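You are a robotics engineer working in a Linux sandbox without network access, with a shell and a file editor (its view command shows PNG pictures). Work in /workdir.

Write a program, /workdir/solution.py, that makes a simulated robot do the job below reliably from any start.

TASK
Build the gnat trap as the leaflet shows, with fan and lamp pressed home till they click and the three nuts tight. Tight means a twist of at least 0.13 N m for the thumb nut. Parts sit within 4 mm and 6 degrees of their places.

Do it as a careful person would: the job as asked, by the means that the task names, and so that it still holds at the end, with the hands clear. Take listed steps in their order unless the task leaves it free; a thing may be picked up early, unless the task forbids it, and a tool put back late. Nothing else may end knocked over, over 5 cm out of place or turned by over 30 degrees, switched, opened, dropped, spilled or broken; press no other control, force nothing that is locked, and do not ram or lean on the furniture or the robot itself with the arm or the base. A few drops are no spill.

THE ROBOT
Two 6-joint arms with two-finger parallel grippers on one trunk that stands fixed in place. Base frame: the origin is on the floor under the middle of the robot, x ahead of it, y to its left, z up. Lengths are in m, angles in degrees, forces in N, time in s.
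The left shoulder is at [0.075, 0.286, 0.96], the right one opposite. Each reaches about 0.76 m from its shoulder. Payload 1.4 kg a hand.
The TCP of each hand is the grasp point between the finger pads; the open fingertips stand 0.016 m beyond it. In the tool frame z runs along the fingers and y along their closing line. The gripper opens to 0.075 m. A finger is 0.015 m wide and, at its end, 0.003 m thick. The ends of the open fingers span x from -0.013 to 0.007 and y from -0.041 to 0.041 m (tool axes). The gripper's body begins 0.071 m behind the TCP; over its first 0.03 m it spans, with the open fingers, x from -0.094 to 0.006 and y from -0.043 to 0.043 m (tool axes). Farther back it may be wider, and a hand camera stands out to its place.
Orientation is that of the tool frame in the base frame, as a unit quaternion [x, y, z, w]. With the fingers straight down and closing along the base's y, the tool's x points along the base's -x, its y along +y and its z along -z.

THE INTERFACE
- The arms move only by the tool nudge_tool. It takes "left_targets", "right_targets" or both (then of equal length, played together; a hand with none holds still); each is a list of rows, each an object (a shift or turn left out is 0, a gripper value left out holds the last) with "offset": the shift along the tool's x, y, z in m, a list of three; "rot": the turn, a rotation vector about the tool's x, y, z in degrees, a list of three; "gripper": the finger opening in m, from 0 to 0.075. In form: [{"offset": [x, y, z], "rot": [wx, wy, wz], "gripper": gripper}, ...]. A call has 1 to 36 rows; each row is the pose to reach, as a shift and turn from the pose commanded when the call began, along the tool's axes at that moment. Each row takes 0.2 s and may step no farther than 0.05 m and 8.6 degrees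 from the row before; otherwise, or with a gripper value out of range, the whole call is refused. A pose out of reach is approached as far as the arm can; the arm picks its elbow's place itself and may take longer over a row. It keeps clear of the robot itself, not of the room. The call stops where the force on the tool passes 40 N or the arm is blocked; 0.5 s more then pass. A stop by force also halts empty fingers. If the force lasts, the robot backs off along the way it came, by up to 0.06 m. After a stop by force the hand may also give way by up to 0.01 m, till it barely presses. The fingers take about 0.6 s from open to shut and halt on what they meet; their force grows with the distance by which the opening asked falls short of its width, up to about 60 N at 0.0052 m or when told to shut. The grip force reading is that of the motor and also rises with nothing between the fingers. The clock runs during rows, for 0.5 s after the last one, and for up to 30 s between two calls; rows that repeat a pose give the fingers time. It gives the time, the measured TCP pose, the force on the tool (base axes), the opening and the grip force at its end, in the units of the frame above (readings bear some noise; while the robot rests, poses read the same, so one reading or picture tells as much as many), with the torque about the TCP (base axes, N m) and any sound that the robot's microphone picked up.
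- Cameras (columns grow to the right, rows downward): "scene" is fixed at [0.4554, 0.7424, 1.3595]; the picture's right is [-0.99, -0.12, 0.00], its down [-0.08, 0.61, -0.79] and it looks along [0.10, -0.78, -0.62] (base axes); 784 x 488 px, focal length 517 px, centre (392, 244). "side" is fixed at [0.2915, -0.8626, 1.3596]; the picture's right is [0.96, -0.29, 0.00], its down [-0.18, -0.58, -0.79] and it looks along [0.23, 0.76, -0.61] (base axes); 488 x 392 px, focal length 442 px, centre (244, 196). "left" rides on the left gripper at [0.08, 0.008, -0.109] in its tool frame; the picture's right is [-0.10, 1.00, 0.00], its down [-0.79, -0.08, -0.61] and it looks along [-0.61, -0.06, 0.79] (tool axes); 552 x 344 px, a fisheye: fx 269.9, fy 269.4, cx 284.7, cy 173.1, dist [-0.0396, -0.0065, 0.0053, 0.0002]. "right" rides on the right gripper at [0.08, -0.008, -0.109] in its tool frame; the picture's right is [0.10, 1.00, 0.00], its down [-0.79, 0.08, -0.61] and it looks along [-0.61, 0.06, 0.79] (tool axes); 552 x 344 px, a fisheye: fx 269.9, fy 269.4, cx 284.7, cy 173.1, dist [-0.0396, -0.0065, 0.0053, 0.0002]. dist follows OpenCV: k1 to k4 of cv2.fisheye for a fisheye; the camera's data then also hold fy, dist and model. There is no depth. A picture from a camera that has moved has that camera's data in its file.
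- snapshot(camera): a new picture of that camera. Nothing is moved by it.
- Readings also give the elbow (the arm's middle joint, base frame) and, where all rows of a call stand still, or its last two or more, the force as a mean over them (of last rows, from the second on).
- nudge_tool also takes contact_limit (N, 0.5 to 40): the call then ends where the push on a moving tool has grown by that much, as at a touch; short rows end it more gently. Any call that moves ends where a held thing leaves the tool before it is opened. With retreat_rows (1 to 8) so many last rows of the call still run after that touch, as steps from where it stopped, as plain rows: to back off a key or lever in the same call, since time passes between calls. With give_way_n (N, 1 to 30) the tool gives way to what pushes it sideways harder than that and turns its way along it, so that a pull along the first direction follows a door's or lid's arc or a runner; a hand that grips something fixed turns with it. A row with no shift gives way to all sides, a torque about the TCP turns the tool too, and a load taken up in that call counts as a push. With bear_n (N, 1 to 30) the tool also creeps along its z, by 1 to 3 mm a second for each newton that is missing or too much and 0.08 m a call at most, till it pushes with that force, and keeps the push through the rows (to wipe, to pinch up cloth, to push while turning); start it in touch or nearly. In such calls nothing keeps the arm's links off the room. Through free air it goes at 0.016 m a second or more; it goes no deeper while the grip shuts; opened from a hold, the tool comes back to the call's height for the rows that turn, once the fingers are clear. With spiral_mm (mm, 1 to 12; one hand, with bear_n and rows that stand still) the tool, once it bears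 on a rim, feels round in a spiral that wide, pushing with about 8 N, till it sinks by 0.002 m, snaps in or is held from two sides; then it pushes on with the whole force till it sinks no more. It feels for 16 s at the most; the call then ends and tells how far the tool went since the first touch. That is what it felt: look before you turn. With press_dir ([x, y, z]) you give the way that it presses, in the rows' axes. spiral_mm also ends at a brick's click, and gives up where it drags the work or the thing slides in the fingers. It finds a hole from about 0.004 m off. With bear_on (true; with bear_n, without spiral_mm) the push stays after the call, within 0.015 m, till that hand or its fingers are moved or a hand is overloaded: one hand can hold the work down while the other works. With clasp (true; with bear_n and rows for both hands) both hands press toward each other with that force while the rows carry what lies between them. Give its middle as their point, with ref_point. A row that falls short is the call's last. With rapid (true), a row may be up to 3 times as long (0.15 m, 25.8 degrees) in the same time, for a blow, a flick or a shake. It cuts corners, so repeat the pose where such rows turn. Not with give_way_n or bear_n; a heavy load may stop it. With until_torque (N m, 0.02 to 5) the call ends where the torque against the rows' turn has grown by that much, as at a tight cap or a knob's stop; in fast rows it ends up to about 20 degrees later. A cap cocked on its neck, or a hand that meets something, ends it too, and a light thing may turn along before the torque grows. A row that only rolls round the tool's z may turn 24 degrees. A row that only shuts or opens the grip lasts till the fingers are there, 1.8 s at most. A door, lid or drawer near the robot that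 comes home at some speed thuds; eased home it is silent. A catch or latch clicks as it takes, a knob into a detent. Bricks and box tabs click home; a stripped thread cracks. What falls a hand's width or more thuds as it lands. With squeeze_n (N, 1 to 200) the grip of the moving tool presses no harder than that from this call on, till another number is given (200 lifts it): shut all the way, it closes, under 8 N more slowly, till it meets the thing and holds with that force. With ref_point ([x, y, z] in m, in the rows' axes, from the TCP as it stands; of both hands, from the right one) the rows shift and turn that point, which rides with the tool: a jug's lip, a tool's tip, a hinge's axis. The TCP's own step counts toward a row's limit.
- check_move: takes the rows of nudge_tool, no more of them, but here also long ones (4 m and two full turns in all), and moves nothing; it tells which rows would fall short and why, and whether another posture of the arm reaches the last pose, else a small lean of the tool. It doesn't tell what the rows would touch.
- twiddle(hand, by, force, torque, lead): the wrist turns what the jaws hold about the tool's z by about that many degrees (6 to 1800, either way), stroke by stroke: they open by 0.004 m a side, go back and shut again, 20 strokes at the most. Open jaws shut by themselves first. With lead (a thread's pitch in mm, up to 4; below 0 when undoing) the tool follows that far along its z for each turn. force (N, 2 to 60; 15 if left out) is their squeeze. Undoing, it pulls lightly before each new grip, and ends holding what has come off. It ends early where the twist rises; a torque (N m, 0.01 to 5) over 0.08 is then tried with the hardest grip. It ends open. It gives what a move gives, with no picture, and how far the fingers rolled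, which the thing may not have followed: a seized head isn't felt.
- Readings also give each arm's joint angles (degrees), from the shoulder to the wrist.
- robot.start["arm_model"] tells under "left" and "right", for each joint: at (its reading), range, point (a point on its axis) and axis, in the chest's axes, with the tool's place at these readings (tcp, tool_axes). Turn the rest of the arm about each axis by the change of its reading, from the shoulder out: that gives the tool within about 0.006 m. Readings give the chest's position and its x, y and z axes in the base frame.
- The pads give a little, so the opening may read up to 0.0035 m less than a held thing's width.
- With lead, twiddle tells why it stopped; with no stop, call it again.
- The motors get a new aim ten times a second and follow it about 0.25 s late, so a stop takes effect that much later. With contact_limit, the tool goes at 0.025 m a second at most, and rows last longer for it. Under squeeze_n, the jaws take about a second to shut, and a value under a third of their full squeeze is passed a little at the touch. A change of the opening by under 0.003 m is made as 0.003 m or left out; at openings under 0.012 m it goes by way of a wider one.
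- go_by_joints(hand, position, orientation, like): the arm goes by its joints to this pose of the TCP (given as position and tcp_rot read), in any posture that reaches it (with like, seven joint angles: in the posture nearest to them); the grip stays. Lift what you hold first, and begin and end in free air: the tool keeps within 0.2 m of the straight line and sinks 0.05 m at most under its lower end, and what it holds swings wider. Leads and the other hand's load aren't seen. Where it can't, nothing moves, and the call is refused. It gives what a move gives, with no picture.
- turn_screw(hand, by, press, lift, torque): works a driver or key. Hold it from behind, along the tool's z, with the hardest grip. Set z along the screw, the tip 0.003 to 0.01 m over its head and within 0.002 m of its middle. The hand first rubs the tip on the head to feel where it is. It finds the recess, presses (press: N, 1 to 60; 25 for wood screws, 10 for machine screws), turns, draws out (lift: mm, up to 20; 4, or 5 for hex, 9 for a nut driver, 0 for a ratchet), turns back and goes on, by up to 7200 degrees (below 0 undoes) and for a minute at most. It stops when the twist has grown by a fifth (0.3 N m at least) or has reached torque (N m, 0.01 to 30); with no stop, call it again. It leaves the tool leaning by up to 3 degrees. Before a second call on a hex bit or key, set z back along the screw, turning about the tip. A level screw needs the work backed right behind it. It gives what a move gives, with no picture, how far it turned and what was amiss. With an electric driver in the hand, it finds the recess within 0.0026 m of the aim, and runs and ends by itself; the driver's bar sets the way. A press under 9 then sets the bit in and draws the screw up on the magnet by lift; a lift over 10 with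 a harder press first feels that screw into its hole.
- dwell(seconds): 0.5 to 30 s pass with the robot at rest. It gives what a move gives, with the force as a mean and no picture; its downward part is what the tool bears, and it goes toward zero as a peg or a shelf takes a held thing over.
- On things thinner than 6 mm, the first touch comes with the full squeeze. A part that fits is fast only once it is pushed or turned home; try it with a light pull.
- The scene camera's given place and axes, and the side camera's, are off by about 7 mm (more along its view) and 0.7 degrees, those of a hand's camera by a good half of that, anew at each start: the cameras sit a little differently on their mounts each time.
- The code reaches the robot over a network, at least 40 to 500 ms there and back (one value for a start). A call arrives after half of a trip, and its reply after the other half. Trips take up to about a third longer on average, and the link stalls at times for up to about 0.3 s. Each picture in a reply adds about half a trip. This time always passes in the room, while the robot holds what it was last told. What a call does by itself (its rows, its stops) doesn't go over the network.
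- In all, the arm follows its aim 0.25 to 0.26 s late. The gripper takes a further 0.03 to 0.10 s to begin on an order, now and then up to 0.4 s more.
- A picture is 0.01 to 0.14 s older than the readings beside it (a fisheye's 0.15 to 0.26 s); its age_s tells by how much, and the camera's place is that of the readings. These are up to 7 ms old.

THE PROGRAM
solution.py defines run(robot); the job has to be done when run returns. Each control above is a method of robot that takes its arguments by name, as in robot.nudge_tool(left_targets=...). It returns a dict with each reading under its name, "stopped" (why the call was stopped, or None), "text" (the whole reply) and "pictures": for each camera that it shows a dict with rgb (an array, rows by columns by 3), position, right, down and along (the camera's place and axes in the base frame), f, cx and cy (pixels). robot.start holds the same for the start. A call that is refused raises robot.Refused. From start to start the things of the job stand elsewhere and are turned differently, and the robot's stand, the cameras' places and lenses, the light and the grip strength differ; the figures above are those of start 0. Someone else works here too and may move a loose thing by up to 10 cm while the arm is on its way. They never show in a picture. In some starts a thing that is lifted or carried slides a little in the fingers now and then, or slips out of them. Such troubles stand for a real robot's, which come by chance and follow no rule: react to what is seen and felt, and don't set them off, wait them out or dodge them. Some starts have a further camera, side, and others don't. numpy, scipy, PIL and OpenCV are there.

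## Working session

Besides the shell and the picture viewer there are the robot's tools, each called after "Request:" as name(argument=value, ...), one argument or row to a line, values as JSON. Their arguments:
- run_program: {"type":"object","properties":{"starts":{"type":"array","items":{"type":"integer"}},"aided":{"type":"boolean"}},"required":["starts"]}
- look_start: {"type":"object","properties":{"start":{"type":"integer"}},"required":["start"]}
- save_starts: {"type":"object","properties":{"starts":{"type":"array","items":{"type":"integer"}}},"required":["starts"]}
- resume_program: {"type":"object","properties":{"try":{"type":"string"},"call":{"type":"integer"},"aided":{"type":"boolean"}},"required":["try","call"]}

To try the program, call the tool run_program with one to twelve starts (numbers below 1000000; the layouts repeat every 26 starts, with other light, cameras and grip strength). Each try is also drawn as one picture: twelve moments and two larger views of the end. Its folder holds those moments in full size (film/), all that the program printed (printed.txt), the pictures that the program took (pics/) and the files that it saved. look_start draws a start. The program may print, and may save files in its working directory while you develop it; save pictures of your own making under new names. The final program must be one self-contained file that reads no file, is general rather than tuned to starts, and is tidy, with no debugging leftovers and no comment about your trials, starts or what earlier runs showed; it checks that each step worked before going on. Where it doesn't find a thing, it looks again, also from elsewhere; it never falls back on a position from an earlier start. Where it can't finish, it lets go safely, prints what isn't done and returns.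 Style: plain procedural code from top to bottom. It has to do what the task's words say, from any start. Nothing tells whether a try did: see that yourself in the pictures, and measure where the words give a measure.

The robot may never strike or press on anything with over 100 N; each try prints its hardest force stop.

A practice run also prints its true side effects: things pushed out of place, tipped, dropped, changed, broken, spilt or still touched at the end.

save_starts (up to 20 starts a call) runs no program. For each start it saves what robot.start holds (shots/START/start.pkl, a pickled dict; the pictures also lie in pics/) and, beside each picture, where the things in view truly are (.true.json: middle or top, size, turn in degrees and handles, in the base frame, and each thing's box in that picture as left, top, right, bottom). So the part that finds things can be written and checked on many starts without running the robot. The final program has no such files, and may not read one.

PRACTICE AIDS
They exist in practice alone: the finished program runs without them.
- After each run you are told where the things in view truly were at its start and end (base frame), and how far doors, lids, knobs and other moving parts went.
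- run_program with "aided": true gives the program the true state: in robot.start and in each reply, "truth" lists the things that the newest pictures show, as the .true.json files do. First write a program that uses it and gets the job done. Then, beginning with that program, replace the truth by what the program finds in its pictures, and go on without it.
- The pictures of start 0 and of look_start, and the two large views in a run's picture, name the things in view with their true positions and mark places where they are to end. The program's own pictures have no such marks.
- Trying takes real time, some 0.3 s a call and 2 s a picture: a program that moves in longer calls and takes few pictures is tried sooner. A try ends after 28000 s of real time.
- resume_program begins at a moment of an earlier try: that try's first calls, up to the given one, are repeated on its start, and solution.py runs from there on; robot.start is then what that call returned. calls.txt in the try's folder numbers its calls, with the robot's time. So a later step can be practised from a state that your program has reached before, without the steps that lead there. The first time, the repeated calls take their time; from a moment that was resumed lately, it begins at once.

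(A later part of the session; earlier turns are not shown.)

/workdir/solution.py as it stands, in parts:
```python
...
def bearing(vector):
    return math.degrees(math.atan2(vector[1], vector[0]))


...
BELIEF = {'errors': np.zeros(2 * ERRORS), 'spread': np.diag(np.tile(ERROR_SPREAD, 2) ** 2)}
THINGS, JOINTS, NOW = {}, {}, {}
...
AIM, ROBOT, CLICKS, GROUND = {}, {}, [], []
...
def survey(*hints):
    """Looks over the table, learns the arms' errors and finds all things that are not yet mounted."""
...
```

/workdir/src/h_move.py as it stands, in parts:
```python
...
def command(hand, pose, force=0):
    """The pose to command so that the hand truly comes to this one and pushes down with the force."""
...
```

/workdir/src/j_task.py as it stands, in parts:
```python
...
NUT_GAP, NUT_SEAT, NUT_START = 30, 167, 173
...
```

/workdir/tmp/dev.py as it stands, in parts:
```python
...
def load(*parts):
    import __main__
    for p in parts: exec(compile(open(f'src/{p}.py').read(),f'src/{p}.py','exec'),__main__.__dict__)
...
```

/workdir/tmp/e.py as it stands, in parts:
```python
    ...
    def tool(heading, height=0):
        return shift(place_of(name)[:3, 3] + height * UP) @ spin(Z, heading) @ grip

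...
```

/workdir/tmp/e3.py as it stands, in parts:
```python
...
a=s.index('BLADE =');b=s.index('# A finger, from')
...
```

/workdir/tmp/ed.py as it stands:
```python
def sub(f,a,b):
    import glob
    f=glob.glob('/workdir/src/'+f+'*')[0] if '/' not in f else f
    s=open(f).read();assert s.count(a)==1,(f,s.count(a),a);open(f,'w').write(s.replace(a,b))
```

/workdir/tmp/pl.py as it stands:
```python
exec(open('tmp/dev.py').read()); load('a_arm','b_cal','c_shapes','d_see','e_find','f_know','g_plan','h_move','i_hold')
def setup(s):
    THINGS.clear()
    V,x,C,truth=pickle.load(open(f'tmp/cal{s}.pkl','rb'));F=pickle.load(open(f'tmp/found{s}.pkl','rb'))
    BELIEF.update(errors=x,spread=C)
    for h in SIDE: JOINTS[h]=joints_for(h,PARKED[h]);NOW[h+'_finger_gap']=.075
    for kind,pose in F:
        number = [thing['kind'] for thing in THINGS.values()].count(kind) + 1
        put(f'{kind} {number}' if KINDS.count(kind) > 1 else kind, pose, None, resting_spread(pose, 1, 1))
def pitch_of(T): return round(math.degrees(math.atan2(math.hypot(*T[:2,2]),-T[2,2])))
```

```bash
cd /workdir && cat src/j_task.py src/k_run.py; cat tmp/build.py tmp/hooks.py
```

```text
# ------------------------------------------------------------------------------- handling parts

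NUT_GAP, NUT_SEAT, NUT_START = 30, 167, 173
TURNED = [0, 0, 0]


def middle(name):
    return apply(place_of(name), np.mean(solid_of(name)['bounds'], 0))


def loose(kind):
    return [name for name, thing in THINGS.items() if thing['kind'] == kind and thing['on'] is None]


def neighbours(point, reach):
    """The things on the table round a point, nearest first."""
    away = {name: norm(middle(name) - point) for name, thing in THINGS.items()
            if thing['on'] is None and name != 'leaflet'}
    return sorted([name for name in away if away[name] < reach], key=away.get)


def holds(hand, kind):
    return max(1.5, GRIPS[kind][0] - 5) < gap_of(hand) < GRIPS[kind][0] + 5


def pick(hand, name, start, grip):
    """Takes a thing, given as one of its turned poses and a grip on that."""
    kind = THINGS[name]['kind']
    if kind in SPACERS:
        put(name, start, None, resting_spread(start, 1, 1))
    grip = inv(place_of(name)) @ start @ grip
    CLICKS.clear()
    fingers(hand, gaps(kind)[0])
    overhead = viewpoint(hand, middle(name), gap_of(hand), all_around(hand))
    if overhead is not None:
        travel(hand, overhead)
        loosen(name, 2, 2)
        need(look([hand], name)[name] is not False, f'the {kind} is not where it was')
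    way = need(way_out(hand, place_of(name) @ grip, gap_of(hand), obstacles()), f'no way to the {kind}')
    travel(hand, way[-1])
    loosen(name, 1, 1)
    need(look([hand], name)[name] is not False, f'the {kind} is not where it was')
    slide(hand, *[place_of(name) @ grip @ inv(way[0]) @ pose for pose in way[-2::-1]])
    look([hand], name)
    slide(hand, place_of(name) @ grip)
    fingers(hand, 0, squeeze_n=30)
    need(holds(hand, kind), f'the fingers missed the {kind}')
    put(name, inv(grip), hand, np.diag([1.5, 1.5, 1.5, 2, 2, 2]) ** 2)
    slide(hand, lift_off(kind) @ place_of(hand))
    look([hand], name)


def carry(hand, name, target):
    """Brings a held thing near a target and sees how it lies in the fingers. Gives what aim_for does."""
    end, _ = need(aim_for(hand, name, target), 'the grip does not suit the place')
    tool = shift(0, 0, target[1] + 4) @ end @ inv(THINGS[name]['pose'])
    travel(hand, need(way_out(hand, tool, gap_of(hand), obstacles(), load_of(hand)), 'no way to the place')[-1])
    need(holds(hand, THINGS[name]['kind']), 'a part slipped out of the fingers')
    look([hand], name, *neighbours(target[0][:3, 3], 120)[:2])
    return need(aim_for(hand, name, target), 'the grip does not suit the place')


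def put_down(hand, name, target):
    end, fall = carry(hand, name, target)
    tool = end @ inv(THINGS[name]['pose'])
    travel(hand, shift(0, 0, target[1] + 4) @ tool)
    slide(hand, shift(0, 0, fall or -2) @ tool, step=3, touch=True)
    fingers(hand, gaps(THINGS[name]['kind'])[2])
    put(name, end, None, resting_spread(end, 3, 4))
    look([hand], name)
    park(hand)


def watch(hand, point, *poses):
    """Sets the other hand's camera to see a point from the side of this hand's view, if it can."""
    other = OTHER[hand]
    sight = unit((point - (poses[0] @ CAMERA[hand])[:3, 3]) * [1, 1, 0])
    post = viewpoint(other, point, 75, all_around(other, *poses), sight)
    if post is None:
        return [hand]
    fingers(other, 75)
    travel(other, post)
    return [other, hand]


def insert(hand, name, onto, seat, entry, greatest):
    """Lines a held part up over its seat with both cameras, lowers it and lets it go.
    Where it meets the rim, it is lifted and tried a little to the side."""
    def tool(height, turn=0):
        return aside @ place_of(onto) @ shift(0, 0, height) @ seat @ spin(Z, turn) @ inv(THINGS[name]['pose'])

    def off(height):
        return (place_of(name) - tool(height) @ THINGS[name]['pose'])[:3, 3]

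    def slid():
        return norm(unscrew(inv(held) @ THINGS[name]['pose'])) > 6

    def sinks(height):
        slide(hand, tool(height or -2.5), step=3 if height > entry - 20 else 6, touch=True)
        note('down', height, off(height), NOW[hand + '_wrist_force'][Z])
        return off(height)[Z] + NOW[hand + '_wrist_force'][Z] < 8.7

    kind, held = THINGS[name]['kind'], np.eye(4)
    turns = range(0, -61, -5) if kind == 'nut' else [0]
    for attempt in range(14):
        aside = shift(spin(Z, 137 * attempt)[:3, X] * 0.6 * math.sqrt(max(0, attempt - 1)))
        loosen('base', 1, 0.5)
        if slid():
            park(OTHER[hand])
            end, fall = carry(hand, name, (place_of(onto) @ seat, entry, greatest))
            seat, held = inv(place_of(onto)) @ end, THINGS[name]['pose']
            eyes = watch(hand, apply(end, [0, 0, entry]), tool(entry), *[tool(fall, turn) for turn in turns])
            need(look(eyes[:1], 'base', onto)['base'] is not False, 'the base is not where it was')
            way = need(way_out(hand, tool(entry + 4), gap_of(hand), obstacles(), load_of(hand)), 'no way to the seat')
            travel(hand, between(way[0], way[:2][-1], 14)[0])
        for _ in range(4):
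            need(holds(hand, kind), 'a part slipped out of the fingers')
            need(look(eyes, 'base', onto, name)['base'], 'the base is not where it was')
            if slid():
                break
            miss = off(entry)
            note('miss', miss)
            slide(hand, tool(entry))
            if norm(miss[:2]) < 2 and abs(miss[Z]) < 3.5:
                break
        if not slid():
            if all(map(sinks, [entry - depth for depth in (12, 25, 60, 100) if entry - depth > fall + 3] + [fall])):
                break
            slide(hand, tool(entry + 1), step=5)
    else:
        need(False, f'the {kind} does not go in')
    if kind in ('rotor', 'lamp'):
        push_till_click(hand, tool(0))
    if kind == 'nut':
        start_thread(hand, [tool(-2.5, turn) for turn in turns])
    let_go(eyes, name, onto, seat)


def let_go(eyes, name, onto, seat):
    """Opens the fingers on a seated part and sees where it stays; from above, if need be."""
    hand, verdicts = THINGS[name]['on'], []
    fingers(hand, gaps(THINGS[name]['kind'])[2])
    put(name, seat, onto, np.diag([1.5, 1.5, 2, 2, 2, 1]) ** 2)
    loosen('base', 1, 0.5)
    try:
        back_out(hand)
        verdicts.append(look(eyes, 'base', name)[name])
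        for eye in eyes:
            post = None if any(verdicts) else viewpoint(eye, middle(name), gap_of(eye), all_around(eye))
            if post is not None:
                travel(eye, post)
                verdicts.append(look([eye], 'base', name)[name])
    finally:
        note('seen', verdicts, unscrew(inv(seat) @ THINGS[name]['pose']))
        put(name, place_of(name), None, SEATED)
    park(*eyes[::-1])
    need(any(verdicts) or False not in verdicts, 'the part does not show at its seat')


def push_till_click(hand, pose):
    """Pushes down at a pose, harder and harder, till something clicks."""
    for force in range(8, 63, 6):
        goal = command(hand, pose, force)
        if CLICKS or not play(hand, between(AIM[hand], goal, 3, 1) + [goal] * 2, touch=True):
            break
        note('press', force, unscrew(inv(pose) @ place_of(hand)))
        dev_look(OTHER[hand])  # dev
        if NOW[hand + '_wrist_force'][Z] > 37:
            break
    goal = command(hand, pose)
    play(hand, between(AIM[hand], goal, 6, 2) + [goal], touch=True)


def start_thread(hand, poses):
    """Turns a held nut onto its rod through these poses, as far as the arm has room."""
    cloud = all_around(hand)
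    poses = poses[:1] + list(itertools.takewhile(
        lambda pose: room(hand, shift(0, 0, 2) @ pose, NUT_GAP, cloud) > 2, poses[1:]))
    note('thread', 5 * len(poses) - 5)
    play(hand, [command(hand, pose, 3) for pose in poses] + [command(hand, poses[-1])] * 2, touch=True)


def bring_nearer(kind, target):
    """Puts a part down where, and as, a hand can take it to the target."""
    for name in loose(kind):
        cloud, ways = obstacles([name]), []
        for place in free_places(name, 60, 0):
            second = len(ways) < 3 and plan(kind, place[0], target, cloud)
            first = second and plan(kind, place_of(name), place, cloud)
            if first:
                ways.append((first[0] + second[0], first[1:], place))
        if ways:
            _, (hand, start, grip), place = min(ways, key=lambda way: way[0])
            note('plan relay', name, hand, place[0][:3, 3], len(ways))
            pick(hand, name, start, grip)
            return put_down(hand, name, place)
    need(False, f'no hand can take the {kind}')


def mount(kind, onto, seat, entry, greatest):
    """Brings a part of this kind to its seat, till it is seen to sit there."""
    for _ in range(6):
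        target, plans = (place_of(onto) @ seat, entry, greatest), []
        need(bool(loose(kind)), f'no {kind} is in sight')
        for name in loose(kind):
            off = inv(target[0]) @ place_of(name)
            if norm(off[:3, 3]) < 4 and norm(off[:3, Z] - UP) * np.clip(SHAPES[kind]['bounds'][1][X], 15, 50) < 3:
                return put(name, seat @ spin(Z, bearing(off[:3, X])), onto, SEATED)
        for name in loose(kind):
            found = plan(kind, place_of(name), target, obstacles([name]))
            plans += [(*found, name)] if found else []
        if plans:
            cost, hand, start, grip, name = min(plans, key=lambda found: found[0])
            note('plan', name, hand, round(math.degrees(math.acos(-grip[Z, Z]))), round(cost, 1))
            pick(hand, name, start, grip)
            insert(hand, name, onto, seat, entry, greatest)
        else:
            bring_nearer(kind, target)
    need(False, f'the {kind} does not stay at its seat')


def press_home(name):
    """Presses on a part's top with shut fingertips, harder and harder, till it clicks."""
    def tool(height):
        return shift(apply(place_of(name), [0, 0, solid_of(name)['bounds'][1][Z] + height])) @ lean

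    if CLICKS:
        return
    cloud, choices = obstacles(), []
    for hand, pitch, heading in itertools.product(SIDE, range(0, 61, 5), range(-120, 121, 10)):
        lean = pointing(heading, pitch) @ shift(-5.5, 0, -16)
        q = joints_to(hand, tool(0))
        if slack(q) > 4 and slack(joints_to(hand, tool(20))) > 3:
            choices.append((pitch / 20 + abs(q[4] - 90) / 15 + abs(q[5]) / 60 + max(0, 10 - slack(q)) / 3, hand, lean))
    for cost, hand, lean in sorted(choices, key=lambda choice: choice[0]):
        if room(hand, tool(6), 0, cloud) > 3 and way_out(hand, tool(8), 0, cloud):
            break
    else:
        need(False, f'no hand can press on the {name}')
    note('plan press', name, hand, round(math.degrees(math.acos(-lean[Z, Z]))), round(cost, 1))
    fingers(hand, 0, squeeze_n=30)
    eyes = watch(hand, tool(0)[:3, 3], tool(0), tool(40))
    travel(hand, tool(8))
    loosen('base', 1, 0.5)
    look(eyes, 'base', THINGS[name]['on'], name)
    slide(hand, tool(5))
    slide(hand, tool(-2), step=2, touch=True)
    push_till_click(hand, tool(0))
    slide(hand, tool(10), touch=True)
    loosen('base', 1, 0.5)
    look(eyes[:1], 'base', name)
    park(*eyes[::-1])
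    need(bool(CLICKS), f'the {name} did not click')


def tighten(rod):
    """Runs the nut on a rod down in strokes, and tightens it till the twist is well past the mark.
    In the last strokes the hand bears down on it, so that the base does not turn along."""
    def tool(heading, height=0):
        return shift(place_of(name)[:3, 3] + height * UP) @ spin(Z, heading) @ grip

    def arc(start, end, force=0):
        shares = smooth_shares(3 + math.ceil(abs(end - start) / 15))
        return [command(hand, tool(start + (end - start) * share), force) for share in [*shares[1:], 1, 1]]

    def twist(script, squeeze):
        need(play(hand, script, touch=True, rapid=True, squeeze_n=squeeze), 'the hand met something')
        need(holds(hand, 'nut'), 'the fingers missed the nut')
        return NOW[hand + '_torque'][Z]

    def see():
        loosen('base', 1.5, 1.5)
        return look(eyes, 'base', name)['base']

    foot = (place_of('base') @ on_rod(rod, NUT_SEAT + 3))[:3, 3]
    name = min(THINGS, key=lambda name: norm(place_of(name)[:3, 3] - foot))
    hand, grip, first, last = need(swing_for(shift(foot), obstacles([name])), 'no hand can turn the nut')
    note('plan turn', name, hand, round(math.degrees(math.acos(-grip[Z, Z]))), first, last)
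    fingers(hand, NUT_GAP)
    eyes = watch(hand, foot, *[tool(heading) for heading in steps(last, first, 25)])
    travel(hand, tool(first, 14))
    rise, firm = 0, 0
    for stroke in range(80):
        near = TURNED[rod] + first - last > 360 * (NUT_START - NUT_SEAT) - 60 or rise > 0.15
        if near or stroke % 4 == 0:
            need(see(), 'the base is not where it was')
            slide(hand, tool(first), step=4)
            note('nut z', THINGS[name]['pose'][Z, 3], TURNED[rod], 'base', place_of('base')[:2, 3], bearing(place_of('base')[:3, X]))
        heading, idle = first, 0
        if near:
            idle = twist([0] + [command(hand, tool(first), force) for force in (5, 10, 15, 20, 20, 20)], 200)
            idle = np.mean([idle] + [twist([AIM[hand]] * 2, 200) for _ in range(2)])
            note('idle', idle, NOW[hand + '_wrist_force'])
        while heading > last and firm < 2:
            by = min(heading - last, 15 if rise > 0.1 else 25) if near else heading - last
            script = arc(heading, heading - by, 20) if near else [0] + arc(heading, heading - by)
            rise = twist(script, 200 if near else 35) - idle
            if near and rise > 0.15:
                rise = np.mean([rise] + [twist([AIM[hand]] * 2, 200) - idle for _ in range(2)])
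            heading, TURNED[rod] = heading - by, TURNED[rod] + by
            THINGS[name]['pose'][Z, 3] = max(NUT_SEAT, NUT_START - TURNED[rod] / 360)
            firm = firm + 1 if near and rise > 0.22 else 0
            note('twist', TURNED[rod], rise, firm, NOW[hand + '_wrist_force']) if near else 0
        release = [command(hand, tool(heading), force) for force in (12, 5, 0, 0)] * near + [NUT_GAP]
        if firm == 2 or TURNED[rod] > 3600:
            break
        play(hand, release + arc(last, first)[:-1], rapid=True)
    play(hand, release, touch=True)
    back_out(hand)
    seen = see()
    note('tight', seen, THINGS[name]['pose'][Z, 3], TURNED[rod], 'base', place_of('base')[:2, 3], bearing(place_of('base')[:3, X]))
    park(*eyes[::-1])
    need(firm == 2, 'the nut does not get tight')
    if not seen:
        survey()
# ------------------------------------------------------------------------------- the job

def on_rod(number, height):
    return spin(Z, 120 * number) @ shift(ROD_RING, 0, height)


# The leaflet's steps. To mount a part: its kind, what it goes on, its seat there, the height
# over the seat at which it is lined up, and the height from which it may be let slide.
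STEPS = [('the cup', mount, 'cup', 'base', shift(0, 0, 24), 9, 3),
         ('the lure', mount, 'lure', 'cup', shift(0, 0, 4), 10, 3),
         *[('a short spacer', mount, 'short', 'base', on_rod(rod, 24), 154, 45) for rod in range(3)],
         ('the duct', mount, 'duct', 'base', shift(0, 0, 68), 110, 40),
         ('the fan', mount, 'rotor', 'duct', shift(0, 0, 12), 12, 0),
         ("the fan's click", press_home, 'rotor'),
         ('the grid', mount, 'grid', 'duct', shift(0, 0, 28), 10, 0),
         ('the lamp', mount, 'lamp', 'grid', shift(0, 0, 11), 16, 0),
         ("the lamp's click", press_home, 'lamp'),
         *[('a long spacer', mount, 'long', 'base', on_rod(rod, 74), 104, 30) for rod in range(3)],
         ('the roof', mount, 'roof', 'base', shift(0, 0, 162), 16, 0),
         *[step for rod in range(3) for step in (('a nut', mount, 'nut', 'base', on_rod(rod, NUT_START), 5, 0),
                                                 ("a nut's tightening", tighten, rod))]]


def clear_hands():
    """Puts down what a hand still holds, opens the fingers and takes both hands out of the way."""
    for name, thing in list(THINGS.items()):
        hand = thing['on']
        if hand in SIDE:
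            fingers(hand, 0)
            places = free_places(name, 60, 30) if holds(hand, thing['kind']) else []
            place = next((place for place in places if aim_for(hand, name, place)), None)
            if place is None:
                fingers(hand, gaps(thing['kind'])[0])
                del THINGS[name]
            else:
                put_down(hand, name, place)
    for hand in sorted(SIDE, key=lambda hand: place_of(hand)[Z, 3]):
        fingers(hand, gap_of(hand) + 10)
        park(hand)


def run(robot):
    ROBOT['robot'] = robot
    NOW.update(robot.start)
    for hand in SIDE:
        AIM[hand], JOINTS[hand] = reading(hand), joints_for(hand, reading(hand))
    done, troubles, in_sight = 0, 0, False
    done, in_sight = restore()  # dev
    while done < len(STEPS) and troubles < 6:
        _, action, *details = STEPS[done]
        try:
            if not in_sight:
                if THINGS:
                    clear_hands()
                survey(*[(details[0], place_of(details[1]) @ details[2])] if action is mount and THINGS else [])
                in_sight = True
            if checkpoint(done): break  # dev
            action(*details)
            done, troubles = done + 1, 0
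        except (RuntimeError, robot.Refused) as trouble:
            print(f'Trouble with {STEPS[done][0]}: {trouble}.')
            note('TROUBLE', trouble, traceback.extract_tb(trouble.__traceback__)[-2].lineno)
            troubles, in_sight = troubles + 1, False
    if done < len(STEPS) and troubles:
        try:
            clear_hands()
        except (RuntimeError, robot.Refused):
            for hand in SIDE:
                fingers(hand, 75)
        print('Not done:', ', '.join(step[0] for step in STEPS[done:]))
    else:
        print('The gnat trap is built.')
import sys,glob,base64,zlib,pickle
# build.py LAST [state.pkl] [extra.py]
src='\n\n'.join(open(f).read().strip('\n')+'\n' for f in sorted(glob.glob('/workdir/src/*.py')))
state=[a for a in sys.argv[2:] if a.endswith('.pkl')];extra=[a for a in sys.argv[2:] if a.endswith('.py')]
b=base64.b64encode(zlib.compress(open(state[0],'rb').read())).decode() if state else ''
if state: print('call',pickle.load(open(state[0],'rb'))[1])
out=src+''.join(open(e).read() for e in extra)+f'\nLAST={sys.argv[1]}\nSTATE={b!r}\n'+open('/workdir/tmp/hooks.py').read()
compile(out,'s','exec');open('/workdir/solution.py','w').write(out)
# ---- development hooks
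import pickle,base64,zlib,time as _time,traceback
np.set_printoptions(precision=1,suppress=True,linewidth=200)
DEV={'n':0,'over':[],'pics':{},'t0':_time.time(),'fits':[]}
def note(*a):
    with open('log.txt','a') as f: print('%4d'%DEV['n'],*[round(float(x),2) if isinstance(x,(float,np.floating)) else x for x in a],file=f)
class Spy:
    def __init__(s,r): s.r=r;s.start=r.start;s.Refused=r.Refused
    def __getattr__(s,k):
        def call(**a):
            r=getattr(s.r,k)(**a);DEV['n']+=1
            if k!='snapshot':
                h='left' if 'left_targets' in a else 'right'
                extra={x:y for x,y in a.items() if 'targets' not in x}
                words=[l for l in r['text'].split('\n') if not l.startswith(('left_','right_','time','chest','left joints','right joints','stops so far','hardest press'))]
                DEV.setdefault('moves',[]).append((DEV['n'],h,AIM[h],a,{x:y for x,y in r.items() if x.startswith(h+'_')}))
                note('  .',h[0],len(a.get(h+'_targets',[])),'t%.0f'%r['time'],'z%.1f'%(r[h+'_position'][2]*1000-720),'F',np.array(r[h+'_wrist_force']),'T%.2f'%r[h+'_torque'][2],'gap%.1f/%.0f'%(r[h+'_finger_gap']*1000,r[h+'_finger_force']),*extra.values(),' '.join(words)[:300])
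            elif 'pictures' in r:
                DEV['pics'][DEV['n']]=cv2.imencode('.jpg',r['pictures'][a['camera']]['rgb'][...,::-1],[1,95])[1]
            return r
        return call
_fit=fit
def fit(solid,pose,spread,views,others):
    r=_fit(solid,pose,spread,views,others);DEV['fits']=DEV['fits'][-3:]+[(r,spread,others)];return r
_measure=measure
def held_note(views,name,before,outcomes):
    best=max(outcomes,key=lambda o:o[0])
    note('  held',name.replace(' ',''),'SLID' if best[2] else '',unscrew(inv(PADS)@THINGS[name]['pose']@inv(before[1][name]['pose'])@PADS),*best[4],'| still',*outcomes[0][4])
    for view in views:
        others=in_front(view,name)
        DEV['over'].append((view['n'],view['hand'],name,visible_edges(view,solid_of(name),place_of(name),others)[0].astype(np.float16),view['pose'],place_of(name),place_of(view['hand']),gap_of(view['hand']),place_of(THINGS[name]['on'])@before[1][name]['pose'],None))
_picture=picture
def picture(*a):
    v=_picture(*a);v['n']=DEV['n'];return v
def dev_look(hand): ROBOT['robot'].snapshot(camera=hand)
def measure(view,name):
    if THINGS[name]['on'] in SIDE: return _measure(view,name)
    DEV['fits']=[];before=place_of(name);r=_measure(view,name)
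    view['pose']=true_camera(view['hand'],JOINTS[view['hand']],BELIEF['errors'][ARM[view['hand']]]);out=[]
    for (M,b,sup,n),sp,others in DEV['fits']:
        u=np.linalg.solve(np.eye(6)+M@sp,b);out+=['%.2f'%sup,n,sp@u,'chi %.0f'%(u@sp@u)]
    note('  see',view['hand'][0]+str(view['n']),name.replace(' ',''),r,*out)
    DEV['over'].append((view['n'],view['hand'],name,visible_edges(view,whole(name),place_of(name),others)[0].astype(np.float16),view['pose'],place_of(name),place_of(view['hand']),gap_of(view['hand']),before,DEV['fits'][0][1]))
    return r
_calibrate=calibrate
def calibrate(views):
    r=_calibrate(views);pickle.dump(([{k:v for k,v in w.items() if k not in('rgb','free','slopes','own')} for w in views],r),open(f"cal{DEV['n']}.pkl",'wb'));return r
def checkpoint(k):
    note('== step',k,STEPS[k][0],'real %.0f cpu %.0f'%(_time.time()-DEV['t0'],_time.process_time()))
    pickle.dump((k,DEV['n'],BELIEF,THINGS,JOINTS,{a:b for a,b in NOW.items() if a not in('pictures','truth')},AIM,{'CLICKS':CLICKS,'TURNED':TURNED},GROUND),open(f'state{k}_{DEV["n"]}.pkl','wb'))
    return k>=LAST
def restore():
    if not STATE: return 0,False
    k,DEV['n'],*ds,ground=pickle.loads(zlib.decompress(base64.b64decode(STATE)))
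    for d,e in zip((BELIEF,THINGS,JOINTS,NOW,AIM),ds): d.update(e)
    CLICKS.extend(ds[5].get('CLICKS',[]));TURNED[:]=ds[5].get('TURNED',[0,0,0])
    GROUND.extend(ground)
    return k,True
_run=run
def run(robot):
    try: _run(Spy(robot))
    except Exception: note(traceback.format_exc()[-1200:]);print(traceback.format_exc()[-200:])
    note('== end real %.0f cpu %.0f'%(_time.time()-DEV['t0'],_time.process_time()))
    pickle.dump((DEV['over'],DEV['pics']),open('over.pkl','wb'));pickle.dump(DEV.get('moves'),open('moves.pkl','wb'))
```

```bash
cd /workdir && cat tmp/mock.py tmp/lg.sh tmp/ov.py tmp/ed.py; ls runs
```

```text
# mock.py start... : runs solution.py's motion logic on an ideal robot, pictures stubbed
import sys,os,pickle,time,glob,json
os.makedirs('/tmp/mock%d'%os.getpid(),exist_ok=True);os.chdir('/tmp/mock%d'%os.getpid())
SRC=open('/workdir/solution.py').read()
NAMES={'gnat trap base':'base','catch cup':'cup','scent lure':'lure','fan duct':'duct','lamp grid':'grid','rain roof':'roof','short spacer':'short','long spacer':'long','fan rotor':'rotor','violet lamp':'lamp','thumb nut':'nut'}
for s in map(int,sys.argv[1:]):
    G={};exec(compile(SRC,'solution.py','exec'),G);np=G['np']
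    if os.path.exists('log.txt'): os.remove('log.txt')
    class R:
        Refused=ValueError
        def __init__(r):
            r.P=dict(G['PARKED']);r.gap={'left':.075,'right':.075};r.t=0;r.start=r.reply()
        def reply(r):
            d=dict(stopped=None,text='heard: click',time=r.t)
            for h in r.P:
                d.update({h+'_position':(r.P[h][:3,3]+[0,0,720])/1000,h+'_tcp_rot':G['Rotation'].from_matrix(r.P[h][:3,:3]).as_quat(),h+'_wrist_force':np.zeros(3),h+'_torque':np.array([0,0,getattr(r,'tq',0)]),h+'_finger_gap':r.gap[h],h+'_finger_force':0})
            return d
        def nudge_tool(r,**a):
            if 'squeeze_n' in a: r.tq=.3*(a['squeeze_n']>100)
            for h in r.P:
                rows=a.get(h+'_targets')
                if not rows: continue
                assert len(rows)<=36;last=np.eye(4);k=3 if a.get('rapid') else 1
                for w in rows:
                    T=G['screw'](np.r_[np.multiply(w['offset'],1000),w['rot']]);d=G['unscrew'](np.linalg.inv(last)@T);last=T
                    assert np.linalg.norm(d[:3])<50*k and np.linalg.norm(d[3:])<8.6*k,d
                    if 'gripper' in w:
                        r.gap[h]=w['gripper']
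                        if w['gripper']==0:
                            p=G['place_of'](h)[:3,3];D={n:G['distance'](G['solid_of'](n),G['apply'](np.linalg.inv(G['place_of'](n)),G['apply'](G['place_of'](h),[[1,0,9]])))[0] for n in G['THINGS'] if n.split()[0] in G['GRIPS']};n=min(D,key=D.get)
                            if D[n]<8: r.gap[h]=G['GRIPS'][n.split()[0]][0]/1000
                r.P[h]=r.P[h]@T;r.t+=.2*len(rows)+.6
            return r.reply()
    def survey(*h):
        if G['THINGS']: raise KeyError('second survey')
        k,_,*ds=pickle.load(open(glob.glob(f'/workdir/tmp/s0/{s}.pkl')[0],'rb'))
        for d,e in zip((G['BELIEF'],G['THINGS']),ds): d.update(e)
        T=G['THINGS'];b=T['base']['pose'];T['base']['pose']=max((b@G['spin'](2,a) for a in(0,120,240)),key=lambda p:p[:3,0]@b[:3,3])
        G['GROUND'].extend(t['pose'][:2,3] for n,t in T.items() if n!='leaflet')
    G['survey']=survey;G['look']=lambda e,*n:dict.fromkeys(n,True);G['dev_look']=lambda h:0
    t0=time.time();r=R();G['print']=lambda *a,**k:print(*a,**k) if 'file' in k else None;G['run'](r)
    L=open('log.txt').read().split('\n')
    print(s,'calls',G['DEV']['n'],'t %.0f cpu %.0f'%(r.t,time.time()-t0),'|'.join(' '.join(l.split()[2:]).replace('left','L').replace('right','R') for l in L if ' plan ' in l[:11]),flush=True)
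    for l in L:
        if 'TROUBLE' in l: print(l)
    if any('Traceback' in l or 'Error' in l for l in L) and not any('second survey' in l for l in L): print('\n'.join(L[-10:]))
    os.system(f'cp log.txt /workdir/tmp/mock{s}.txt')
#!/bin/bash
# lg.sh run from to [grep -v pattern]
awk -v a=$2 -v b=$3 '$1+0>=a && $1+0<=b' /workdir/runs/$1*/log.txt | sed -E 's/(left|right) joints allow.*: \[[^]]*\]//; s/ +/ /g; s/\[ /[/g; s/\. /, /g; s/-0,/0,/g; s/True/+/; s/stops so far: [0-9]+, the hardest at [0-9]+ N//; s/ , / /' | grep -vE "${4:-XXX}" | cut -c1-${W:-200}
# ov.py run call[:zoom] ... : pictures with the fitted outlines, cropped round the last thing measured
exec(open('/workdir/tmp/dev.py').read())
run=glob.glob('/workdir/runs/'+sys.argv[1]+'*')[0];O,PICS=pickle.load(open(run+'/over.pkl','rb'));ims=[]
for a in sys.argv[2:]:
    n,z=(list(map(float,a.split(':')))+[1])[:2];n=int(n)
    o=[e for e in O if e[0]==n];im=cv2.imdecode(PICS[n],1)
    c=o[-1][3].mean(0) if z>1 and o and len(o[-1][3]) else np.array([275.5,171.5])
    A=np.array([[z,0,275.5-z*c[0]],[0,z,171.5-z*c[1]]]);im=cv2.warpAffine(im,A,(552,344),flags=cv2.INTER_CUBIC)
    for e,col in zip(o[::-1],((0,0,255),(0,255,255),(255,255,0),(255,0,255))*3):
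        for p in e[3]@A[:,:2].T+A[:,2]: cv2.circle(im,tuple(np.int32(p*16)),10,col,-1,cv2.LINE_AA,4)
    cv2.putText(im,a,(5,20),0,.6,(255,255,255),2);ims.append(im)
mont(ims,min(len(ims),2),'/workdir/tmp/a.png')
def sub(f,a,b):
    import glob
    f=glob.glob('/workdir/src/'+f+'*')[0] if '/' not in f else f
    s=open(f).read();assert s.count(a)==1,(f,s.count(a),a);open(f,'w').write(s.replace(a,b))
003_start7
004_start0
005_start12
006_start12
007_start12
008_start12
009_start0
009_start1
009_start10
009_start11
009_start2
009_start3
009_start4
009_start5
009_start6
009_start7
009_start8
009_start9
010_start10
010_start5
011_start0
011_start5
012_start5
013_start0
014_start0
015_start0
016_start0
017_start0
018_start0
019_start0
020_start0
021_start0
022_start12
022_start13
022_start14
022_start15
022_start16
022_start17
022_start18
022_start19
022_start20
022_start21
022_start22
022_start23
023_start26
023_start28
023_start29
023_start30
024_start26
024_start29
024_start30
025_start26
025_start29
026_start29
```

```bash
cd /workdir && python3 - <<'E'
s=open('tmp/mock.py').read()
s=s.replace("if 'squeeze_n' in a: r.tq=.3*(a['squeeze_n']>100)","r.tq=.3*(a.get('squeeze_n',0)>100 and (getattr(r,'tq',0)>0 or max(abs(w['rot'][2])+abs(w['rot'][0]) for h in r.P for w in a.get(h+'_targets',[]))>8))")
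open('tmp/mock.py','w').write(s)
E
python3 tmp/build.py 99 && (timeout 560 python3 tmp/mock.py 1 > tmp/m1.txt 2>&1 & timeout 560 python3 tmp/mock.py 3 > tmp/m2.txt 2>&1; wait; cat tmp/m1.txt tmp/m2.txt; cat tmp/sv.py tmp/dev.py)
```

```text
1 calls 316 t 770 cpu 201 cup L 60 1.6|lure L 25 1.2|short 1 R 60 1.5|short 3 R 60 1.0|short 2 L 60 1.0|duct L 35 1.8|rotor L 25 1.0|grid L 56 2.1|lamp R 80 2.4|long 2 L 50 0.8|long 3 R 45 0.7|long 1 R 30 0.5|roof R 45 0.9|nut 3 R 50 2.3|turn nut 3 L 55 20.0 -75.0
  File "solution.py", line 1747, in run
    action(*details)
    ~~~~~~^^^^^^^^^^
  File "solution.py", line 1676, in tighten
    release = [command(hand, tool(heading), force) for force in (12, 5, 0, 0)] * near + [NUT_GAP]
              ~~~~~~~~~~~~~~~~~~~~~~~~~~~~~~~~~~~~~~~~~~~~~~~~~~~~~~~~~~~~~~~~~^~~~~~
TypeError: can't multiply sequence by non-int of type 'numpy.bool'

 316 == end real 201 cpu 199

3 calls 326 t 803 cpu 205 cup R 60 2.0|lure R 25 1.0|short 3 R 60 1.5|short 2 L 60 1.0|short 1 R 15 1.1|duct R 35 2.0|rotor R 45 1.4|relay grid L [476.6 -50.2 0. ] 3|grid R 25 1.1|lamp L 80 1.7|long 2 R 40 0.6|long 3 R 25 0.4|long 1 R 25 0.4|roof R 25 0.7|nut 1 R 35 2.0|turn nut 1 R 55 55.0 -45.0
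  File "solution.py", line 1747, in run
    action(*details)
    ~~~~~~^^^^^^^^^^
  File "solution.py", line 1676, in tighten
    release = [command(hand, tool(heading), force) for force in (12, 5, 0, 0)] * near + [NUT_GAP]
              ~~~~~~~~~~~~~~~~~~~~~~~~~~~~~~~~~~~~~~~~~~~~~~~~~~~~~~~~~~~~~~~~~^~~~~~
TypeError: can't multiply sequence by non-int of type 'numpy.bool'

 326 == end real 205 cpu 203

exec(open('/workdir/tmp/pl.py').read())
def note(*a): pass
def views_of(d,n=40):
    d=glob.glob('/workdir/runs/'+d)[0]
    O,P=pickle.load(open(d+'/over.pkl','rb'));V,(errors,spread,points)=pickle.load(open(f'{d}/cal{n}.pkl','rb'))
    ks=[k for k in sorted(P) if k<=n][-len(V):]
    for v,k in zip(V,ks):
        v['rgb']=cv2.imdecode(P[k],1)[...,::-1].copy()
        v['own']=hand_bodies(v['pose']@inv(CAMERA[v['hand']]@screw(errors[ARM[v['hand']]][MOUNT])),75)[:3];prepare(v,2)
    for h in SIDE:
        own=[v for v in V if v['hand']==h];t=table_tone(own)
        for v in own: paint(v,t)
    return V,errors,spread,points
PAL=np.uint8([(90,110,130),(0,120,0),(220,220,220),(0,0,0),(0,220,255),(0,128,255),(255,80,0),(200,0,200),(100,200,120)])
import pickle,cv2,numpy as np,sys,glob,time
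np.set_printoptions(precision=2,suppress=True,linewidth=200)
def mont(ims,cols,out='tmp/a.png'):
    H=max(i.shape[0] for i in ims);W=max(i.shape[1] for i in ims)
    ims=[cv2.copyMakeBorder(i,0,H-i.shape[0],0,W-i.shape[1],cv2.BORDER_CONSTANT) for i in ims]
    while len(ims)%cols: ims.append(ims[0]*0)
    cv2.imwrite(out,np.vstack([np.hstack(ims[i:i+cols]) for i in range(0,len(ims),cols)]))
def survey_log(s):
    return pickle.load(open(sorted(glob.glob(f'runs/009_start{s}/log.pkl')+glob.glob(f'runs/010_start{s}/log.pkl'))[0],'rb'))
def load(*parts):
    import __main__
    for p in parts: exec(compile(open(f'src/{p}.py').read(),f'src/{p}.py','exec'),__main__.__dict__)
def raw_views(L):
    import __main__ as m
    V=[]
    for e in L:
        h=e['h'];P=m.shift(np.multiply(e['read'][h+'_position'],1000)-[0,0,720]);P[:3,:3]=m.Rotation.from_quat(e['read'][h+'_tcp_rot']).as_matrix()
        V.append(dict(e['pic'],hand=h,q=m.joints_for(h,P),gap=e['read'][h+'_finger_gap']*1000))
    return V
NAMES={'gnat trap base':'base','catch cup':'cup','scent lure':'lure','fan duct':'duct','lamp grid':'grid','rain roof':'roof','short spacer':'short','long spacer':'long','fan rotor':'rotor','violet lamp':'lamp','thumb nut':'nut'}
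def cal_views(s):
    V,x,C,truth=pickle.load(open(f'tmp/cal{s}.pkl','rb'))
    for v in V:
        e=x[:31] if v['hand']=='left' else x[31:]
        v['own']=hand_bodies(v['pose']@inv(CAMERA[v['hand']]@screw(e[MOUNT])),v['gap'])[:3]; prepare(v,2)
    for h in SIDE:
        t=table_tone([v for v in V if v['hand']==h])
        for v in V:
            if v['hand']==h: paint(v,t)
    return V,x,C,truth
def over_view(run,n,name):
    d=glob.glob(f'runs/{run}*')[0];O,PICS=pickle.load(open(d+'/over.pkl','rb'))
    e=[o for o in O if o[0]==n and o[2]==name][0];s=int(d.split('start')[1])
    lens=pickle.load(open(f'shots/{s}/start.pkl','rb'))['pictures'][e[1]]
    v=dict(lens,rgb=cv2.imdecode(PICS[n],1)[...,::-1].copy(),pose=e[4],own=hand_bodies(e[6],e[7])[:3],hand=e[1]);prepare(v,2)
    return v,e[5]
def draw(v,solid,pose,z=1,others=[]):
    p=visible_edges(v,solid,pose,others)[0];c=(p.min(0)+p.max(0))/2 if z>1 else np.array([275.5,171.5])
    A=np.array([[z,0,275.5-z*c[0]],[0,z,171.5-z*c[1]]]);im=cv2.warpAffine(v['rgb'][...,::-1].copy(),A,(552,344),flags=cv2.INTER_CUBIC)
    for q in p@A[:,:2].T+A[:,2]: cv2.circle(im,tuple(np.int32(q*16)),10,(0,0,255),-1,cv2.LINE_AA,4)
    return im
```

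```bash
cd /workdir && python3 - <<'E'
exec(open('tmp/ed.py').read())
sub('j_',"release = [command(hand, tool(heading), force) for force in (12, 5, 0, 0)] * near + [NUT_GAP]","release = [command(hand, tool(heading), force) for force in (12, 5, 0, 0) if near] + [NUT_GAP]")
E
python3 tmp/build.py 99; cat tmp/pl.py; ls runs/026*/ runs/025_start29 runs/022_start12 | head -80; (timeout 560 python3 tmp/mock.py 3 > tmp/m2.txt 2>&1 &) 
```

```text
exec(open('tmp/dev.py').read()); load('a_arm','b_cal','c_shapes','d_see','e_find','f_know','g_plan','h_move','i_hold')
def setup(s):
    THINGS.clear()
    V,x,C,truth=pickle.load(open(f'tmp/cal{s}.pkl','rb'));F=pickle.load(open(f'tmp/found{s}.pkl','rb'))
    BELIEF.update(errors=x,spread=C)
    for h in SIDE: JOINTS[h]=joints_for(h,PARKED[h]);NOW[h+'_finger_gap']=.075
    for kind,pose in F:
        number = [thing['kind'] for thing in THINGS.values()].count(kind) + 1
        put(f'{kind} {number}' if KINDS.count(kind) > 1 else kind, pose, None, resting_spread(pose, 1, 1))
def pitch_of(T): return round(math.degrees(math.atan2(math.hypot(*T[:2,2]),-T[2,2])))
runs/022_start12:
cal40.pkl
calls.txt
film
film.png
log.txt
over.pkl
pics
printed.txt
solution.py
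state0.pkl

runs/025_start29:
calls.txt
chk.pkl
film
film.png
log.txt
moves.pkl
over.pkl
pics
printed.txt
solution.py

runs/026_start29/:
cal1069.pkl
cal1419.pkl
cal1461.pkl
cal1503.pkl
cal1545.pkl
cal1587.pkl
calls.txt
film
film.png
log.txt
moves.pkl
over.pkl
pics
printed.txt
solution.py
state15.pkl
state16.pkl
state17.pkl
state18.pkl
state19.pkl
state20.pkl
```

```bash
cd /workdir && cat > tmp/t6.py <<'E'
# t6.py run call [state]: offline survey
import sys,glob,pickle,os,time
run=glob.glob('/workdir/runs/'+sys.argv[1]+'*')[0];n=int(sys.argv[2])
os.makedirs('/tmp/t6',exist_ok=True);os.chdir('/tmp/t6')
exec(compile(open('/workdir/solution.py').read(),'solution.py','exec'))
def note(*a): print(*[round(float(x),2) if isinstance(x,(float,np.floating)) else x for x in a]) if (a[0]!='  find' or a[1] in os.environ.get('K','trap').split(',')) else 0
O,P=pickle.load(open(run+'/over.pkl','rb'));V,res=pickle.load(open(f'{run}/cal{n}.pkl','rb'))
ks=[k for k in sorted(P) if k<=n][-len(V):]
for v,k in zip(V,ks):
    v['rgb']=cv2.imdecode(P[k],1)[...,::-1].copy()
survey_views=lambda:V
calibrate=lambda v:res
if len(sys.argv)>3:
    k,_,*ds,ground=pickle.load(open(run+'/'+sys.argv[3],'rb'))
    for d,e in zip((BELIEF,THINGS,JOINTS,NOW,AIM),ds): d.update(e)
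    print('before',THINGS['base']['pose'][:3,3],bearing(THINGS['base']['pose'][:3,0]))
t=time.time();survey();print('t',time.time()-t)
for n_,t in THINGS.items():
    if t['on'] is None: print(n_,t['pose'][:3,3],round(bearing(t['pose'][:3,0])),round(t['pose'][2,2],2),end=' | ')
E
python3 tmp/t6.py 026 1419 state19.pkl; echo; python3 tmp/t6.py 022_start12 40
```

```text
Traceback (most recent call last):
  File "/workdir/tmp/t6.py", line 7, in <module>
    O,P=pickle.load(open(run+'/over.pkl','rb'));V,res=pickle.load(open(f'{run}/cal{n}.pkl','rb'))
                         ~~~^~~~~~~~~~~~
TypeError: unsupported operand type(s) for +: 'function' and 'str'
Traceback (most recent call last):
  File "/workdir/tmp/t6.py", line 7, in <module>
    O,P=pickle.load(open(run+'/over.pkl','rb'));V,res=pickle.load(open(f'{run}/cal{n}.pkl','rb'))
                         ~~~^~~~~~~~~~~~
TypeError: unsupported operand type(s) for +: 'function' and 'str'
```

```bash
cd /workdir && sed -i "s/^run=glob/RUN=glob/; s/open(run+/open(RUN+/g; s/{run}/{RUN}/" tmp/t6.py && python3 tmp/t6.py 026 1419 state19.pkl; echo; python3 tmp/t6.py 022_start12 40; echo; cat tmp/m2.txt
```

```text
before [ 557.7 -215.    -1.2] -16.984889959564693

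Traceback (most recent call last):
  File "/workdir/tmp/t6.py", line 17, in <module>
    t=time.time();survey();print('t',time.time()-t)
                  ~~~~~~^^
  File "solution.py", line 1188, in survey
  File "solution.py", line 561, in table_tone
  File "solution.py", line 458, in in_picture
KeyError: 'free'
Traceback (most recent call last):
  File "/workdir/tmp/t6.py", line 17, in <module>
    t=time.time();survey();print('t',time.time()-t)
                  ~~~~~~^^
  File "solution.py", line 1188, in survey
  File "solution.py", line 561, in table_tone
  File "solution.py", line 458, in in_picture
KeyError: 'free'
```

```bash
cd /workdir && sed -i "s/^survey_views=lambda:V/for v in V: v['own']=hand_bodies(v['pose']@inv(CAMERA[v['hand']]),75)[:3];prepare(v,7)\nsurvey_views=lambda:V/" tmp/t6.py && python3 tmp/t6.py 026 1419 state19.pkl; echo; python3 tmp/t6.py 022_start12 40; echo; cat tmp/m2.txt
```

```text
before [ 557.7 -215.    -1.2] -16.984889959564693
  find trap 0.77 [ 534.4 -233.2   -1.2] 1.0
  find trap 0.73 [ 533.1 -232.9   -0.8] 1.0
survey missing ['nut']
t 48.411309003829956
leaflet [711.9 -58.6   0. ] -9 0.87 | rack [ 391.6 -302.    -0.9] 5 1.0 | base [ 534.4 -233.2   -1.2] -42 1.0 | block [336.2 -84.8  -0.9] -1 1.0 | 
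  find trap 0.91 [478.6 -58.3  -0.7] 1.0
survey missing []
t 12.52296233177185
leaflet [722. -51.   0.] 3 0.87 | base [478.6 -58.3  -0.7] 0 1.0 | roof [ 576.  -301.4   -0.4] 35 1.0 | duct [557.3 164.8  -0.8] 66 1.0 | rack [ 352.3 -243.7   -0.2] 1 1.0 | block [333.1 -28.6   0.1] 0 1.0 | grid [537.5 297.4  -1.1] 0 1.0 | cup [399.6 106.2  -0.1] 0 1.0 | rotor [465.  418.1  -0. ] -15 1.0 | lamp [ 357.9 -106.7   10. ] -134 0.05 | lure [367.7 274.2  -0.6] 0 1.0 | nut 11 [ 501.5 -516.7   -0.1] 0 1.0 | nut 12 [ 408.8 -407.    -0.2] 0 1.0 | nut 13 [ 436.1 -192.9   -0.1] 0 1.0 | long 14 [ 383.6 -293.1   10.1] 0 1.0 | long 15 [ 381.4 -193.2   10. ] 0 1.0 | short 16 [ 341.6 -199.     9.4] 0 1.0 | short 17 [ 265.7 -172.1   -0.5] 0 1.0 | short 18 [635.  -78.7  -0.7] 0 1.0 | long 19 [ 382.6 -243.1    9.9] 0 1.0 | 
```

```bash
cd /workdir && sleep 200; cat tmp/m2.txt; grep -E "twist|idle|tight" tmp/mock3.txt | head -20
```

```text
3 calls 518 t 1204 cpu 183 cup R 60 2.0|lure R 25 1.0|short 3 R 60 1.5|short 2 L 60 1.0|short 1 R 15 1.1|duct R 35 2.0|rotor R 45 1.4|relay grid L [476.6 -50.2 0. ] 3|grid R 25 1.1|lamp L 80 1.7|long 2 R 40 0.6|long 3 R 25 0.4|long 1 R 25 0.4|roof R 25 0.7|nut 1 R 35 2.0|turn nut 1 R 55 55.0 -45.0
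 516 TROUBLE the nut does not get tight 1685
 319 == step 16 a nut's tightening real 181 cpu 178
 374 idle 0.3 [0. 0. 0.]
 375 twist 2125.0 0.0 0 [0. 0. 0.]
 376 twist 2150.0 0.0 0 [0. 0. 0.]
 377 twist 2175.0 0.0 0 [0. 0. 0.]
 378 twist 2200.0 0.0 0 [0. 0. 0.]
 383 idle 0.3 [0. 0. 0.]
 384 twist 2225.0 0.0 0 [0. 0. 0.]
 385 twist 2250.0 0.0 0 [0. 0. 0.]
 386 twist 2275.0 0.0 0 [0. 0. 0.]
 387 twist 2300.0 0.0 0 [0. 0. 0.]
 392 idle 0.3 [0. 0. 0.]
 393 twist 2325.0 0.0 0 [0. 0. 0.]
 394 twist 2350.0 0.0 0 [0. 0. 0.]
 395 twist 2375.0 0.0 0 [0. 0. 0.]
 396 twist 2400.0 0.0 0 [0. 0. 0.]
 401 idle 0.3 [0. 0. 0.]
 402 twist 2425.0 0.0 0 [0. 0. 0.]
 403 twist 2450.0 0.0 0 [0. 0. 0.]
 404 twist 2475.0 0.0 0 [0. 0. 0.]
```

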